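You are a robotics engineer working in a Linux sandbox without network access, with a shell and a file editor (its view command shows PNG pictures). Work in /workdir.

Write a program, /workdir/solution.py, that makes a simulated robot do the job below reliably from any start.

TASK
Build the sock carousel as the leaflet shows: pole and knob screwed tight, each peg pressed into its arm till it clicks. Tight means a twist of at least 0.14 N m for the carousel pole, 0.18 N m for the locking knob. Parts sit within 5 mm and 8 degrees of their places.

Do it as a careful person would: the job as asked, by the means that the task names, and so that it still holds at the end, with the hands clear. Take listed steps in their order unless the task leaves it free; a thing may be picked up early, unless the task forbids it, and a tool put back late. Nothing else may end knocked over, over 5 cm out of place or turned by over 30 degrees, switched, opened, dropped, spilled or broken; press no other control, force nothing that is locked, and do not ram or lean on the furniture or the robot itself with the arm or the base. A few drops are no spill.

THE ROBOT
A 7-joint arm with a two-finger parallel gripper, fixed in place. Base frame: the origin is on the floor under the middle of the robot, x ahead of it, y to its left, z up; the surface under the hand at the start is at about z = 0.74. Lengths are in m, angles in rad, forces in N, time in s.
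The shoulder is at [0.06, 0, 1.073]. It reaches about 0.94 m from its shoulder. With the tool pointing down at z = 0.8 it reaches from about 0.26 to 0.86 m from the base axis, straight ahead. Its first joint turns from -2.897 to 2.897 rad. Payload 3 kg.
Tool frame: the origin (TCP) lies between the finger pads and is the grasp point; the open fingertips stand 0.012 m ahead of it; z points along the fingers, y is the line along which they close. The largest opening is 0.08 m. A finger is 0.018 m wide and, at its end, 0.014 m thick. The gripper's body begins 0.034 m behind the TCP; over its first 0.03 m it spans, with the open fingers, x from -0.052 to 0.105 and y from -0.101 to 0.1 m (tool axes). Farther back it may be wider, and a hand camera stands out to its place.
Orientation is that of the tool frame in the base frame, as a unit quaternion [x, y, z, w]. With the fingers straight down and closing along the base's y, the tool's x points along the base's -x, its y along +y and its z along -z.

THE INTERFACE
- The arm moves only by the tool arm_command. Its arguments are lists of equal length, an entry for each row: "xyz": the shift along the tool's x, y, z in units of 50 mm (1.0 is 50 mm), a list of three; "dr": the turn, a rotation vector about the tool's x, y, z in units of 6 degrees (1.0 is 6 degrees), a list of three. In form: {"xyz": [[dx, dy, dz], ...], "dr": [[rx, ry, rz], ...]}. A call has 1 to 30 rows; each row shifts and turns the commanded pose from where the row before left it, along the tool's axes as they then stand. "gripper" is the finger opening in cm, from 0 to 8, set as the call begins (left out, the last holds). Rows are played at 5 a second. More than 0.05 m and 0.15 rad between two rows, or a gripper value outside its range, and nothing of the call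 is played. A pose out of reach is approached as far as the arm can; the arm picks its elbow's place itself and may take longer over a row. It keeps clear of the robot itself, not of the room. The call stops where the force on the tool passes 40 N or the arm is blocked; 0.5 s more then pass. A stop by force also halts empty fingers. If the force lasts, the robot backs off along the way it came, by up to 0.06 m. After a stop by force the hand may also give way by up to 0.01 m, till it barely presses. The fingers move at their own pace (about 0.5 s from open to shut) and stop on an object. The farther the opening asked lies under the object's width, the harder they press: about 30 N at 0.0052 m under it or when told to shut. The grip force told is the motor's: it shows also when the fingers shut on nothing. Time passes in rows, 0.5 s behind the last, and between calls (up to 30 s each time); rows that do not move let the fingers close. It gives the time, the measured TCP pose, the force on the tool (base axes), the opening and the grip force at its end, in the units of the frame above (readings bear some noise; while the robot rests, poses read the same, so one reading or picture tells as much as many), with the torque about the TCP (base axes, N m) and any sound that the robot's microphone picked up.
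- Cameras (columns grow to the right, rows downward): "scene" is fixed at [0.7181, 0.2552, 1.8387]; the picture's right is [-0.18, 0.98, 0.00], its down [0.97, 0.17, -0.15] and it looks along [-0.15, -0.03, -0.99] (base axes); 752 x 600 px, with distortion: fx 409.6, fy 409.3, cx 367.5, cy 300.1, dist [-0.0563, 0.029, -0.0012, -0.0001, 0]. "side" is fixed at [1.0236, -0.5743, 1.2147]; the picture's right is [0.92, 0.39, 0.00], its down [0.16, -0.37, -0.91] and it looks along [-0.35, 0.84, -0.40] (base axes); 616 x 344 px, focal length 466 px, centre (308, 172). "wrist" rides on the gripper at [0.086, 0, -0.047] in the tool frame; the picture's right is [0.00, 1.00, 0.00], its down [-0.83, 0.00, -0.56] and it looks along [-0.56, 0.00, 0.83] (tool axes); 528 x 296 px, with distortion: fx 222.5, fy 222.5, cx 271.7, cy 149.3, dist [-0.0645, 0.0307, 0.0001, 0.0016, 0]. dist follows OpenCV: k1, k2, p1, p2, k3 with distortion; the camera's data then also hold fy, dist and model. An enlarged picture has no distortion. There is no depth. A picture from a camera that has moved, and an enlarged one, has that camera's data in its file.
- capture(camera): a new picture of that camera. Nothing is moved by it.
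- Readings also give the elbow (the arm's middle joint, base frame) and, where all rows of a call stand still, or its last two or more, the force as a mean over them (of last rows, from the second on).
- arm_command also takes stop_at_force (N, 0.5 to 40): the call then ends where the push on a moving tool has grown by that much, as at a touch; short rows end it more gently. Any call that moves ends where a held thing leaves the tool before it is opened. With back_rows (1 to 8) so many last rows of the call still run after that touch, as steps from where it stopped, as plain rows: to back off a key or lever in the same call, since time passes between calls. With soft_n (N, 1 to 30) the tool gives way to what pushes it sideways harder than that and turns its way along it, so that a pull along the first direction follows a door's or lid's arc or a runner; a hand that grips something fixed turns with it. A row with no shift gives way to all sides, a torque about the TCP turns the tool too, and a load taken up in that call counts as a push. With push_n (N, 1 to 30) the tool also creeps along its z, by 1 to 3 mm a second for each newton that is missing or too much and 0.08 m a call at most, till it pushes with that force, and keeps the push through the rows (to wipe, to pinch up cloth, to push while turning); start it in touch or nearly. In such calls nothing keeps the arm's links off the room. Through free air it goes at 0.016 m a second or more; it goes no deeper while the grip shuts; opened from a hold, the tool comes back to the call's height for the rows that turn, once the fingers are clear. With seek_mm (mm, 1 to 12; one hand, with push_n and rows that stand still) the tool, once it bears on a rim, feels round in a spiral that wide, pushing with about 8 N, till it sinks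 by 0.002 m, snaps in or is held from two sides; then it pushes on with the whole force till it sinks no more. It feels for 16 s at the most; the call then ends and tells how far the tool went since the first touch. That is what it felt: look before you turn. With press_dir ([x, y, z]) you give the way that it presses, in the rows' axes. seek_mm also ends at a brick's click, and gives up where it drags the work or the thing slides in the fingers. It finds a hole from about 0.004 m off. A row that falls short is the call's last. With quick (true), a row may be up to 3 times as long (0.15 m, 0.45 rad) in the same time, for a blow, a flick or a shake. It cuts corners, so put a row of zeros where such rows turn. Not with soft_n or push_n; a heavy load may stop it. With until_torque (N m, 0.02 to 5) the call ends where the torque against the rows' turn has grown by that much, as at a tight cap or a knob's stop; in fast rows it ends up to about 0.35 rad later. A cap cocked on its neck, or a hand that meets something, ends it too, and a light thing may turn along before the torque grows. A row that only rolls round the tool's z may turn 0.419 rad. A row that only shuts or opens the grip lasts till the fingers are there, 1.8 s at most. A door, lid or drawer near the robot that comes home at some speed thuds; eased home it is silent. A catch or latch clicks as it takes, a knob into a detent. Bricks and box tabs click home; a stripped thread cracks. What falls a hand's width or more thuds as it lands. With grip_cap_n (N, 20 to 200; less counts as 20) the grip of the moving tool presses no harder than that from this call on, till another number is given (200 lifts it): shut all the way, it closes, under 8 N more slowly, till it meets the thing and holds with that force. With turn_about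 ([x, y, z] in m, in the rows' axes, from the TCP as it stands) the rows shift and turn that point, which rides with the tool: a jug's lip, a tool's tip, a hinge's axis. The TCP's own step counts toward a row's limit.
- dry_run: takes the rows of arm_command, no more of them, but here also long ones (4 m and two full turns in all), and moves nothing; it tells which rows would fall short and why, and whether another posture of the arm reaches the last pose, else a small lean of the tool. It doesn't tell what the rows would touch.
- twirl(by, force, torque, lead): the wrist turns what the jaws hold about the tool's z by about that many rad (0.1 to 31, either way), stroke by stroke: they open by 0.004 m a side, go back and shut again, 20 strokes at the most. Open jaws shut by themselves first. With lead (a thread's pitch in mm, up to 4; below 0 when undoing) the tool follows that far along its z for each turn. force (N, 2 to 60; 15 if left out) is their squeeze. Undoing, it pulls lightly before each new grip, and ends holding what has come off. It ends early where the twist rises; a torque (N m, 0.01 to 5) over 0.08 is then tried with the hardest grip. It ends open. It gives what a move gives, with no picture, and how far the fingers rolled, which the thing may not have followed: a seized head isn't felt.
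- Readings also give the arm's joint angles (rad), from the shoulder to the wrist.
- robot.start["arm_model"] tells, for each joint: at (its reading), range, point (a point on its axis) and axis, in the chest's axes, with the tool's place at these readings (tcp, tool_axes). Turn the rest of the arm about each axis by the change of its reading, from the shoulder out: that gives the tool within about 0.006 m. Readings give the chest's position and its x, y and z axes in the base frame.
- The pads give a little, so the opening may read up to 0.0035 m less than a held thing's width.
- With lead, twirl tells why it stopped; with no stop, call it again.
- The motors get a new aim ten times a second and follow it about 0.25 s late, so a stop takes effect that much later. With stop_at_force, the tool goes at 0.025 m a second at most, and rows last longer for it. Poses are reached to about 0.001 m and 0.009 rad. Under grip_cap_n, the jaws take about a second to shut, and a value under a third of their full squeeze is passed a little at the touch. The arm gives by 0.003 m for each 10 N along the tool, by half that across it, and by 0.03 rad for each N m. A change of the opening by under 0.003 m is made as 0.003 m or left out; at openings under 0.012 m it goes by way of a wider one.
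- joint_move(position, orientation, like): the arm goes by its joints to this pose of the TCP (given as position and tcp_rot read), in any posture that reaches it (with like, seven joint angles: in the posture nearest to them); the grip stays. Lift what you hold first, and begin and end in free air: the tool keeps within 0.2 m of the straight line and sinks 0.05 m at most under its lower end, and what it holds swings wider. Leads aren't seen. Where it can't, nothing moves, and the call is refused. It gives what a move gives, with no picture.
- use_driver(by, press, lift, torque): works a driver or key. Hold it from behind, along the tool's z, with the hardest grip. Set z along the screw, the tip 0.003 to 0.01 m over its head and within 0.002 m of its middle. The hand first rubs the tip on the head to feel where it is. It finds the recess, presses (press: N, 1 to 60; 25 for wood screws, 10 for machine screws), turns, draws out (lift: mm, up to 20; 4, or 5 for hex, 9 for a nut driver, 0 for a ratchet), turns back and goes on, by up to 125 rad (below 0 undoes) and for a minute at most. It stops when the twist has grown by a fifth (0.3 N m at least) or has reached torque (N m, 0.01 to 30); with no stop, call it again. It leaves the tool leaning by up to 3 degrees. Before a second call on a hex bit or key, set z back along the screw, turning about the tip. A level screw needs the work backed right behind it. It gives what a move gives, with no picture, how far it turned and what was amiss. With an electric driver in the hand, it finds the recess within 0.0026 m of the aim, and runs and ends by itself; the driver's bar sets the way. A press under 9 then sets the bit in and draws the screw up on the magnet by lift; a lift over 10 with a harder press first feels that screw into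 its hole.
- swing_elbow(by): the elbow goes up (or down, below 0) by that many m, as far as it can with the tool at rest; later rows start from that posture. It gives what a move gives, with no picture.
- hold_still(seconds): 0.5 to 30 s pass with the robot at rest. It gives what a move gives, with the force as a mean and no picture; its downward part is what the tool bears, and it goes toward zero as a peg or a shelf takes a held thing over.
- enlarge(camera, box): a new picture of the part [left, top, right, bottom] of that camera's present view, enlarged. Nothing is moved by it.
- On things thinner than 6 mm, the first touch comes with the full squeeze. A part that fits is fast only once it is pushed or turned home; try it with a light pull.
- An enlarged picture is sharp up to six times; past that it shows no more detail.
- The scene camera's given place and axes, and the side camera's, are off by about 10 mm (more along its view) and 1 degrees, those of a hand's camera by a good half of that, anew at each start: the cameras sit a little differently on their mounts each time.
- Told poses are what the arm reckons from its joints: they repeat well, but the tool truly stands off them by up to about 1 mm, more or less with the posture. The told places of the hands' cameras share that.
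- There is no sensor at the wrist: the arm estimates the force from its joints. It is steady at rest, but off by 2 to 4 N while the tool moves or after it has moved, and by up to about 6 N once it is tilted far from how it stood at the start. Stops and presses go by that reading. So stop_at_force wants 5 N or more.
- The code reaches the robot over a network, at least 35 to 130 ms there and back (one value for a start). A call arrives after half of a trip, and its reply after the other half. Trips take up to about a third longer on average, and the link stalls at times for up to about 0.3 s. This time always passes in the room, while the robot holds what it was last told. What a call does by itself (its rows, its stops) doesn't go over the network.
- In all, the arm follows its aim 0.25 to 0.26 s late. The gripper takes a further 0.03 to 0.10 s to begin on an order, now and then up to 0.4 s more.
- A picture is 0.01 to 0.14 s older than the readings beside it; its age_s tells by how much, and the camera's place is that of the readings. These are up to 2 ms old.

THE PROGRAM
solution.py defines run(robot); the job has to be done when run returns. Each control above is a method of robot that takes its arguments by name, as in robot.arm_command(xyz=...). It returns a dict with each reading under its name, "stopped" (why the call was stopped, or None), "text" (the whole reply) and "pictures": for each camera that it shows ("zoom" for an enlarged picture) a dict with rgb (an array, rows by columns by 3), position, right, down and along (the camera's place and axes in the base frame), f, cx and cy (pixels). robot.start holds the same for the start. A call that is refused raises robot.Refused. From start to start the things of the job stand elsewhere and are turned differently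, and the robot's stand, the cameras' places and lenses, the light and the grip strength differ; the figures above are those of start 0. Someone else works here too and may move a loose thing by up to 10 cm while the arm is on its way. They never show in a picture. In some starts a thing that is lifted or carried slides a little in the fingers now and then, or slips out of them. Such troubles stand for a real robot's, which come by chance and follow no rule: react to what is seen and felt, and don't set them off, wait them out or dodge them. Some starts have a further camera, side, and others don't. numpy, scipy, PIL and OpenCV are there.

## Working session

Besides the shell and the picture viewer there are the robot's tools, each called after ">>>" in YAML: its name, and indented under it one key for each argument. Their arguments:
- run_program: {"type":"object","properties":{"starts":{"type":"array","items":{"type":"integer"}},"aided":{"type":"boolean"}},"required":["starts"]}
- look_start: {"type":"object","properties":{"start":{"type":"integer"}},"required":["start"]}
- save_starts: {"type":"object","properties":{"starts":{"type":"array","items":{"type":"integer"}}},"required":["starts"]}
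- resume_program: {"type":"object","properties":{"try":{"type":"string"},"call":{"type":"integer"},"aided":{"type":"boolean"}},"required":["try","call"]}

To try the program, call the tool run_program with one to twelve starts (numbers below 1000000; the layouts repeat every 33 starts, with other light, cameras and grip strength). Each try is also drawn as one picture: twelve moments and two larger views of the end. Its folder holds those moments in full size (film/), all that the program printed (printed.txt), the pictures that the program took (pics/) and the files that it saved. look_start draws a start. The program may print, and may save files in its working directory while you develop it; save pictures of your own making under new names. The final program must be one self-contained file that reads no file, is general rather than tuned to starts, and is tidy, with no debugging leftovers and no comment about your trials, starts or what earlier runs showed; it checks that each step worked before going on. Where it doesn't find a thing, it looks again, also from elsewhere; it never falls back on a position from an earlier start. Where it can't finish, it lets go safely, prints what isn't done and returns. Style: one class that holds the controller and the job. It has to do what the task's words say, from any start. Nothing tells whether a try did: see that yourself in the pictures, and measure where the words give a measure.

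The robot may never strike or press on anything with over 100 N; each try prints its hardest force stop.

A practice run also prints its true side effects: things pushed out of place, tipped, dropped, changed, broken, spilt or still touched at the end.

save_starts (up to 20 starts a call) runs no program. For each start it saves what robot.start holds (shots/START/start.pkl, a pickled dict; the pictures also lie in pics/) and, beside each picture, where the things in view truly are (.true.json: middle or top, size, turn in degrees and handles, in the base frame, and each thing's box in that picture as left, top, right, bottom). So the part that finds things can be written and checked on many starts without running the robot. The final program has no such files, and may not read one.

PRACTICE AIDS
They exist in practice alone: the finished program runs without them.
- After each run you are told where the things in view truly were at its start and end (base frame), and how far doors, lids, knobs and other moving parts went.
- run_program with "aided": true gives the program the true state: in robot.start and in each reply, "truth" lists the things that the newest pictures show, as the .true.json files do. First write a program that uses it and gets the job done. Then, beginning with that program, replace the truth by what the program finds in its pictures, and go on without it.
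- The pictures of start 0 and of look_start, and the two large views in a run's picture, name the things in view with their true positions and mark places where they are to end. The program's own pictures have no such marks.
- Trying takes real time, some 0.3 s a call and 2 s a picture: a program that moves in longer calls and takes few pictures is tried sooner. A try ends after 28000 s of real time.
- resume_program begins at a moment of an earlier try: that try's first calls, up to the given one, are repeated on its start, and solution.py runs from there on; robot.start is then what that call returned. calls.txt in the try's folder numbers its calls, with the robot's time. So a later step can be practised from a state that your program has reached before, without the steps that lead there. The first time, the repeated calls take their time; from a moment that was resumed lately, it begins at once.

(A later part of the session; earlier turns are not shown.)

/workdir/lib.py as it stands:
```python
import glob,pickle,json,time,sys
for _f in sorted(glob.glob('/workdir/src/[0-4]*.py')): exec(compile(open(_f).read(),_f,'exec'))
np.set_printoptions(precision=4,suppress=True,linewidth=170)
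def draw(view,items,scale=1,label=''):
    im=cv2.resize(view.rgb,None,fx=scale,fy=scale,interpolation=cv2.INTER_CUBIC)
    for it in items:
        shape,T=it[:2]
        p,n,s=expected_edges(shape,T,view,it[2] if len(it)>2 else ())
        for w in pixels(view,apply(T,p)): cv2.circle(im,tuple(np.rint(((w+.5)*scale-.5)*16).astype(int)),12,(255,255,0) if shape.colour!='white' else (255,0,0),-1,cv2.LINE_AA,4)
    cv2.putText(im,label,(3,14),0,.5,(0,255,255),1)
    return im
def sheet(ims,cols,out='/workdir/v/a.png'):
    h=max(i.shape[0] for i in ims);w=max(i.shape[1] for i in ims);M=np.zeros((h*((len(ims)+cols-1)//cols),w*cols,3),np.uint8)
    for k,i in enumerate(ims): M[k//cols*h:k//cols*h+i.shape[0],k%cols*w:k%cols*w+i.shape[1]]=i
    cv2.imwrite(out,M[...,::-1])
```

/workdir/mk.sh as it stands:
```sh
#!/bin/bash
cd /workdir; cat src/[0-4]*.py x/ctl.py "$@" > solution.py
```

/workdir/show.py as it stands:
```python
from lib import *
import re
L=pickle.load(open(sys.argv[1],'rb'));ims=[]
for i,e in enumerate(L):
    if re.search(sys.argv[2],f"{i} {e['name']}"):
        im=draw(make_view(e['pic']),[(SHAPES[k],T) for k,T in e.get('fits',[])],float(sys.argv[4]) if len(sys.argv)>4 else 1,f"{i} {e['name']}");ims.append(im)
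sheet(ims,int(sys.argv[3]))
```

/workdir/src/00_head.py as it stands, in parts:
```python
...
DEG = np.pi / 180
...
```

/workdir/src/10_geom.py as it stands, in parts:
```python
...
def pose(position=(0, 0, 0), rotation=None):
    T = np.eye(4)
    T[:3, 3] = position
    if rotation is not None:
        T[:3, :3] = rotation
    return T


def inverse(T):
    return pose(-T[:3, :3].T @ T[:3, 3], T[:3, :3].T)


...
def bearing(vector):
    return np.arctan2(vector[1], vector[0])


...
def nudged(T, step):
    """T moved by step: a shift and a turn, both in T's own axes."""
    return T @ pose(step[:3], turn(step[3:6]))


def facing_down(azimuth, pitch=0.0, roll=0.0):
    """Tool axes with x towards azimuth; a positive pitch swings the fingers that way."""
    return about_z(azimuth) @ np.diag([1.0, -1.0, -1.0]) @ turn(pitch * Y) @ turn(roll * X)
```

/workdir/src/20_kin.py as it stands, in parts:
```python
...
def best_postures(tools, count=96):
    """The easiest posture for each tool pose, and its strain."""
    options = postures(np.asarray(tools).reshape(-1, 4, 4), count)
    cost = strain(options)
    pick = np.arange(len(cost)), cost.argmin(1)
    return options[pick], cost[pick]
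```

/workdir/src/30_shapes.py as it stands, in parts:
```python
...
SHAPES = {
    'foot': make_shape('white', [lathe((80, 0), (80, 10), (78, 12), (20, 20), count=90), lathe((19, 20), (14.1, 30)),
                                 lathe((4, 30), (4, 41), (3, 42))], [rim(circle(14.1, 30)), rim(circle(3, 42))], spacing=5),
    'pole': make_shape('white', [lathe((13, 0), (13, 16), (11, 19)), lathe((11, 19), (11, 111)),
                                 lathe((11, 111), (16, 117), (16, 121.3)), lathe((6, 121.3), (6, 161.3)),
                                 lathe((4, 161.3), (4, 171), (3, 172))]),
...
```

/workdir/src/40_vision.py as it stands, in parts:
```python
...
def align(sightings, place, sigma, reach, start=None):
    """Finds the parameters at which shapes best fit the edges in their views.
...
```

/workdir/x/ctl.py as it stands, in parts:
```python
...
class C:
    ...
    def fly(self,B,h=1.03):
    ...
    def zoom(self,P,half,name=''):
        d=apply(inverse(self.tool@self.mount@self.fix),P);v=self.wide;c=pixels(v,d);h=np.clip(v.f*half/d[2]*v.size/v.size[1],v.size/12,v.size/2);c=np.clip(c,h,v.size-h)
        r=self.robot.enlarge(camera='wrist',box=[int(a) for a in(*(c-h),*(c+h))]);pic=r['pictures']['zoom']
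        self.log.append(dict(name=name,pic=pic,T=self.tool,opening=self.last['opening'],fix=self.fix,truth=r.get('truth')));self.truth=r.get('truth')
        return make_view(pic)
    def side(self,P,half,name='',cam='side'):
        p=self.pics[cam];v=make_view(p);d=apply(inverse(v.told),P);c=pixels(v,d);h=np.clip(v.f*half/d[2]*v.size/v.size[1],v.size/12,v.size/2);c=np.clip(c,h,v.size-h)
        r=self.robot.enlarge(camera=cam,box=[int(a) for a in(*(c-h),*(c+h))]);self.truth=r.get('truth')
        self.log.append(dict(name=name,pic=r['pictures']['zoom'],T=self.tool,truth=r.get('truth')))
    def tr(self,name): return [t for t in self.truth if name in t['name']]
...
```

```bash
cd /workdir; head -42 runs/017_start16/printed.txt | cut -c1-250; tail -1 runs/017_start16/calls.txt;python show.py runs/017_start16/log.pkl 'peg|hover|pre|touch|free' 4 .8
```

```text
  fly q [-0.867  0.654  1.122  2.22  -0.86   0.81   1.609] want [ 0.2904  0.2911 -0.0327  2.2763  0.0173  0.5744  1.0126] err [-1.2  0.1  1.4]
  fit peg match 0.63 n 78 [ 0.2861 -0.4178  0.3269  0.0039  0.0103 -0.    ] +- [0.4235 0.1721 0.4581 1.9946 1.9984 0.1   ]
grip t 693.7 p [576.6 135.4 808.9] F [-1.4, -0.5, 1.6] M [-0.22, -0.06, -0.07] o 0.0207 30.6 | ['mean force: [-1.29, -0.45, 1.61]']
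  fly q [-1.269  0.569  1.892  2.532 -0.689  0.941  1.346] want [ 0.6668 -0.1906 -0.0465  2.5788 -0.0129  0.7532  0.8399] err [-0.3778  0.457   0.7013]
  fit peg match 0.91 n 55 [ 0.0079 -0.6904  1.1612 10.7056  1.4264 32.6936] +- [ 0.6259  0.2567  0.4691  7.6737  8.7537 37.0914]
  fit arm match 0.88 n 132 [-0.7993 -1.1959 -0.1435  0.17   -5.3542 -3.7987] +- [ 0.2932  0.6518  0.7733  4.9557 11.0718  7.6212]
[0.4099 0.2525 0.9028] [0.4119 0.2517 0.9085]
touch z 916.2 F [-1.9, -1.3, 4.5] [(165.0, 0), (113.0, 0), (-28.0, 0), (28.0, 0)] [([0.41, 0.252, 0.884], 0)] [2, 1, 1, 2, 3] stopped in row 12: the force o [] []
depth [-0.1105  0.2323 47.0328]
push z 915.6 F [-1.9, -1.1, 7.4] [(165.0, 0), (113.0, 0), (-28.0, 0), (28.0, 0)] [([0.41, 0.252, 0.884], 0)] [2, 1, 1, 2, 3] None [] []
push z 915.3 F [-2.2, -2.0, 9.1] [(165.0, 0), (113.0, 0), (-28.0, 0), (28.0, 0)] [([0.41, 0.252, 0.883], 0)] [2, 1, 1, 2, 3] None [] []
push z 915.6 F [-0.7, 0.1, 4.9] [(166.0, 0), (113.0, 0), (-28.0, 0), (28.0, 0)] [([0.41, 0.252, 0.884], 1)] [2, 1, 1, 2, 2] None ['heard: snap'] []
push z 915.6 F [-3.9, -8.7, 20.6] [(166.0, 0), (113.0, 0), (-28.0, 0), (28.0, 0)] [([0.41, 0.252, 0.884], 1)] [2, 1, 1, 2, 2] None [] []
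push z 915.4 F [-4.7, -9.3, 23.4] [(166.0, 0), (113.0, 0), (-28.0, 0), (28.0, 0)] [([0.41, 0.252, 0.884], 1)] [2, 1, 1, 2, 2] None [] []
time_s: 705.8
position: [0.4098, 0.252, 0.9154]
tcp_rot: [0.106, 0.994, 0.006, 0.002]
wrist_force: [-4.7, -9.3, 23.4]
wrist_torque: [0.17, 0.04, 0.08]
opening: 0.0211
grasp_force: 30.7
joint angles: [-1.119, 0.471, 1.676, 2.58, -0.717, 0.742, 1.349]
elbow: [0.1931, -0.086, 1.3591]
joints allow a turn about the tool's z of: [1.047, -5.236]
chest position: [-0.0004, -0.0006, 1.0731]
chest axes: [[1.0, 0.0, 0.0004], [0.0, 1.0, 0.0005], [-0.0004, -0.0005, 1.0]]
back z 916.0 F [-1.2, -6.3, 9.6] [(166.0, 0), (113.0, 0), (-28.0, 0), (28.0, 0)] [([0.41, 0.253, 0.884], 1)] [2, 1, 1, 2, 2] None [] []
free z 963.3 F [-0.1, 0.6, 0.0] [(166.0, 0), (113.0, 0), (-28.0, 0), (28.0, 0)] [([0.411, 0.253, 0.885], 2)] [2, 2, 2, 2, 2] None [] []
  fly q [-0.806  0.559  1.112  2.309 -0.789  0.731  1.649] want [ 0.3653  0.2367 -0.0253  2.3627  0.0115  0.5422  1.0989] err [-0.1  0.2 -0.1]
  fit peg match 0.63 n 78 [-0.1547 -0.3589  0.3197  0.0117  0.0018 -0.    ] +- [0.4221 0.1772 0.4584 1.995  1.9984 0.1   ]
grip t 716.5 p [541.3 170.5 807.7] F [-1.2, -2.1, 3.2] M [0.15, 0.16, 0.02] o 0.0207 30.9 | ['mean force: [-1.27, -1.84, 3.04]']
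  fly q [-0.515  0.567  1.189  2.    -0.634  1.007  1.522] want [ 0.5928  0.2392 -0.0299  2.0345  0.0093  0.868   1.0989] err [-0.1022  1.0029 -0.2987]
  fit peg match 0.93 n 54 [-0.3248 -0.1008  0.7526 -0.248  -1.0269 30.4914] +- [ 0.6806  0.2359  0.3987  7.4062  9.1222 34.0553]
  fit arm match 0.92 n 85 [-1.1451  0.5512 -0.0909  0.0588 -1.1113  5.778 ] +- [ 0.9183  0.6787  0.9472  4.9815 10.9798  6.3131]
[0.5577 0.3168 0.9023] [0.5583 0.3156 0.9083]
touch z 915.0 F [0.7, -0.4, 2.9] [(166.0, 0), (113.0, 0), (-28.0, 0), (28.0, 0)] [([0.558, 0.317, 0.884], 0), ([0.411, 0.253, 0.885], 2)] [2, 1, 2, 3, 2] stopped in row 12: the force o [] []
depth [-0.2759  0.6717 46.9272]
push z 914.5 F [0.3, -0.9, 5.0] [(166.0, 0), (113.0, 0), (-28.0, 0), (28.0, 0)] [([0.558, 0.317, 0.884], 0), ([0.411, 0.253, 0.885], 2)] [2, 1, 2, 3, 2] None [] []
push z 914.3 F [0.0, -0.9, 7.4] [(166.0, 0), (113.0, 0), (-28.0, 0), (28.0, 0)] [([0.558, 0.317, 0.884], 0), ([0.411, 0.253, 0.885], 2)] [1, 1, 2, 3, 2] None [] []
push z 914.0 F [1.4, -1.5, 9.7] [(166.0, 0), (113.0, 0), (-28.0, 0), (28.0, 0)] [([0.558, 0.317, 0.883], 0), ([0.411, 0.253, 0.885], 2)] [1, 1, 2, 3, 2] None [] []
push z 913.3 F [1.0, -1.8, 12.2] [(166.0, 0), (113.0, 0), (-28.0, 0), (28.0, 0)] [([0.558, 0.318, 0.883], 0), ([0.411, 0.253, 0.885], 2)] [1, 1, 2, 3, 2] None [] []
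push z 912.6 F [1.3, -0.6, 13.2] [(166.0, 0), (113.0, 0), (-28.0, 0), (28.0, 0)] [([0.557, 0.318, 0.882], 3), ([0.411, 0.253, 0.885], 2)] [1, 1, 2, 3, 2] None ['heard: snap'] []
280 735.3 s enlarge
```

View /workdir/v/a.png

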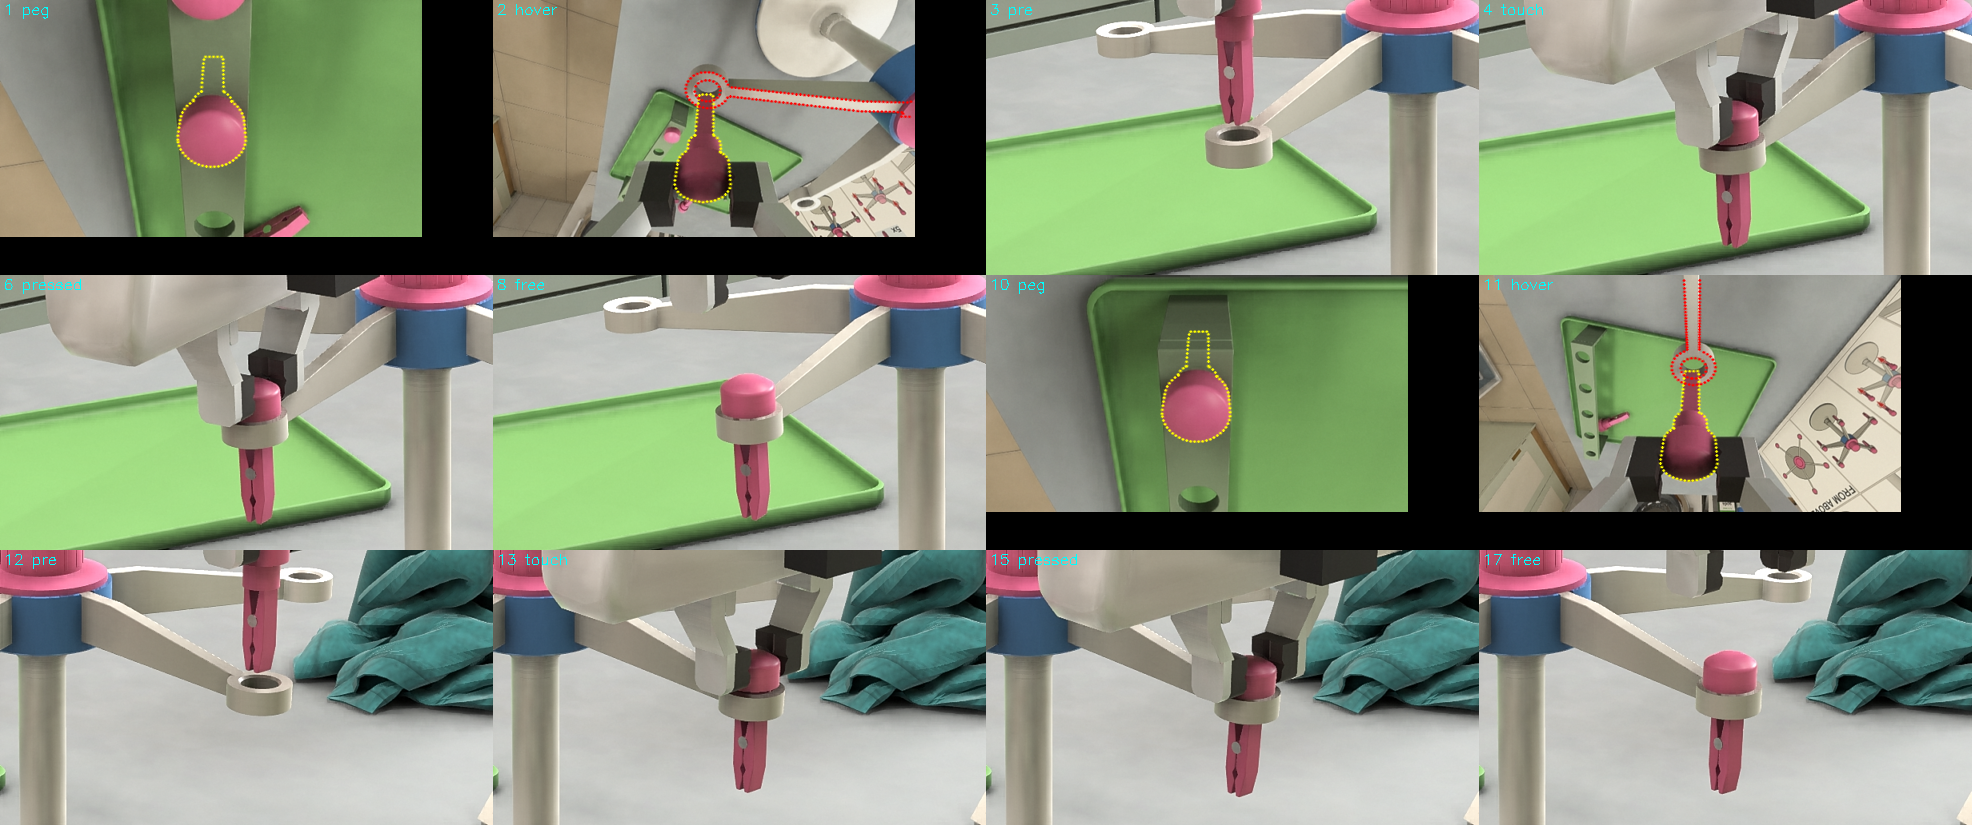

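```bash
cd /workdir; cat > x/e13.py <<'E'
def job(c):
    T=c.robot.start['truth'];c.truth=T
    c.log.append(dict(name='scene',pic=c.pics['scene'],T=c.tool,q=c.q,truth=T))
    P=np.mean([t['centre'] for t in T if t['name'] in('swivel peg','carousel pole','slotted hub','locking knob')],0);P[2]=.75
    F=np.array(c.tr('foot')[0]['centre'])-.021*Z;A=np.mean([t['centre'] for t in c.tr('carousel arm')] or [c.tool[:3,3]],0);A[2]=.75
    c.side(P,.33,'scenezoom','scene');c.log[-1]['q']=c.q
    az=bearing(F);V=[]
    for a in(300,200,100):
        c.fly(pose(F+.19*Z,facing_down(az+(a+30)*DEG)),.93);V.append(c.zoom(F+.02*Z,.09,'cal'))
    S=[(SHAPES['foot'],v,()) for v in V];place=lambda x:[inverse(nudged(v.told,x[:6]))@pose(F+[x[6],x[7],0]) for v in V]
    r=align(S,place,[.005]*3+[.008]*3+[.01,.01],.015);r=align(S,place,[.005]*3+[.008]*3+[.01,.01],.002,r.values);print('cal',r.values*1e3,r.match)
    c.fix=nudged(np.eye(4),r.values[:6])
    def view(P,opts,half,name):
        for a,p,d in opts:
            R=facing_down(bearing(P)+a*DEG,p*DEG);cam=pose((0,0,0),R)@c.mount;G=pose(P-cam[:3,2]*d-cam[:3,3],R)
            if best_postures(G,200)[1][0]<.6 and np.hypot(*G[:2,3])<.82: c.fly(G,1.05);c.zoom(P,half,name);c.log[-1]['q']=c.q;return
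        print('no view',name)
    view(A,[(180,15,.33),(180,0,.33),(240,15,.33)],.17,'arms')
    view(P,[(180,0,.4),(180,-10,.4)],.2,'pegs0')
    c.side(A,.33,'scenearms','scene');c.log[-1]['q']=c.q
    view(P,[(-80,15,.38),(-100,10,.38),(-120,10,.38),(-140,5,.38)],.2,'pegs1')
    view(P,[(-20,34,.36),(-20,45,.36),(-20,55,.36)],.2,'pegs2')
E
./mk.sh x/e13.py
```

```text
(no output)
```

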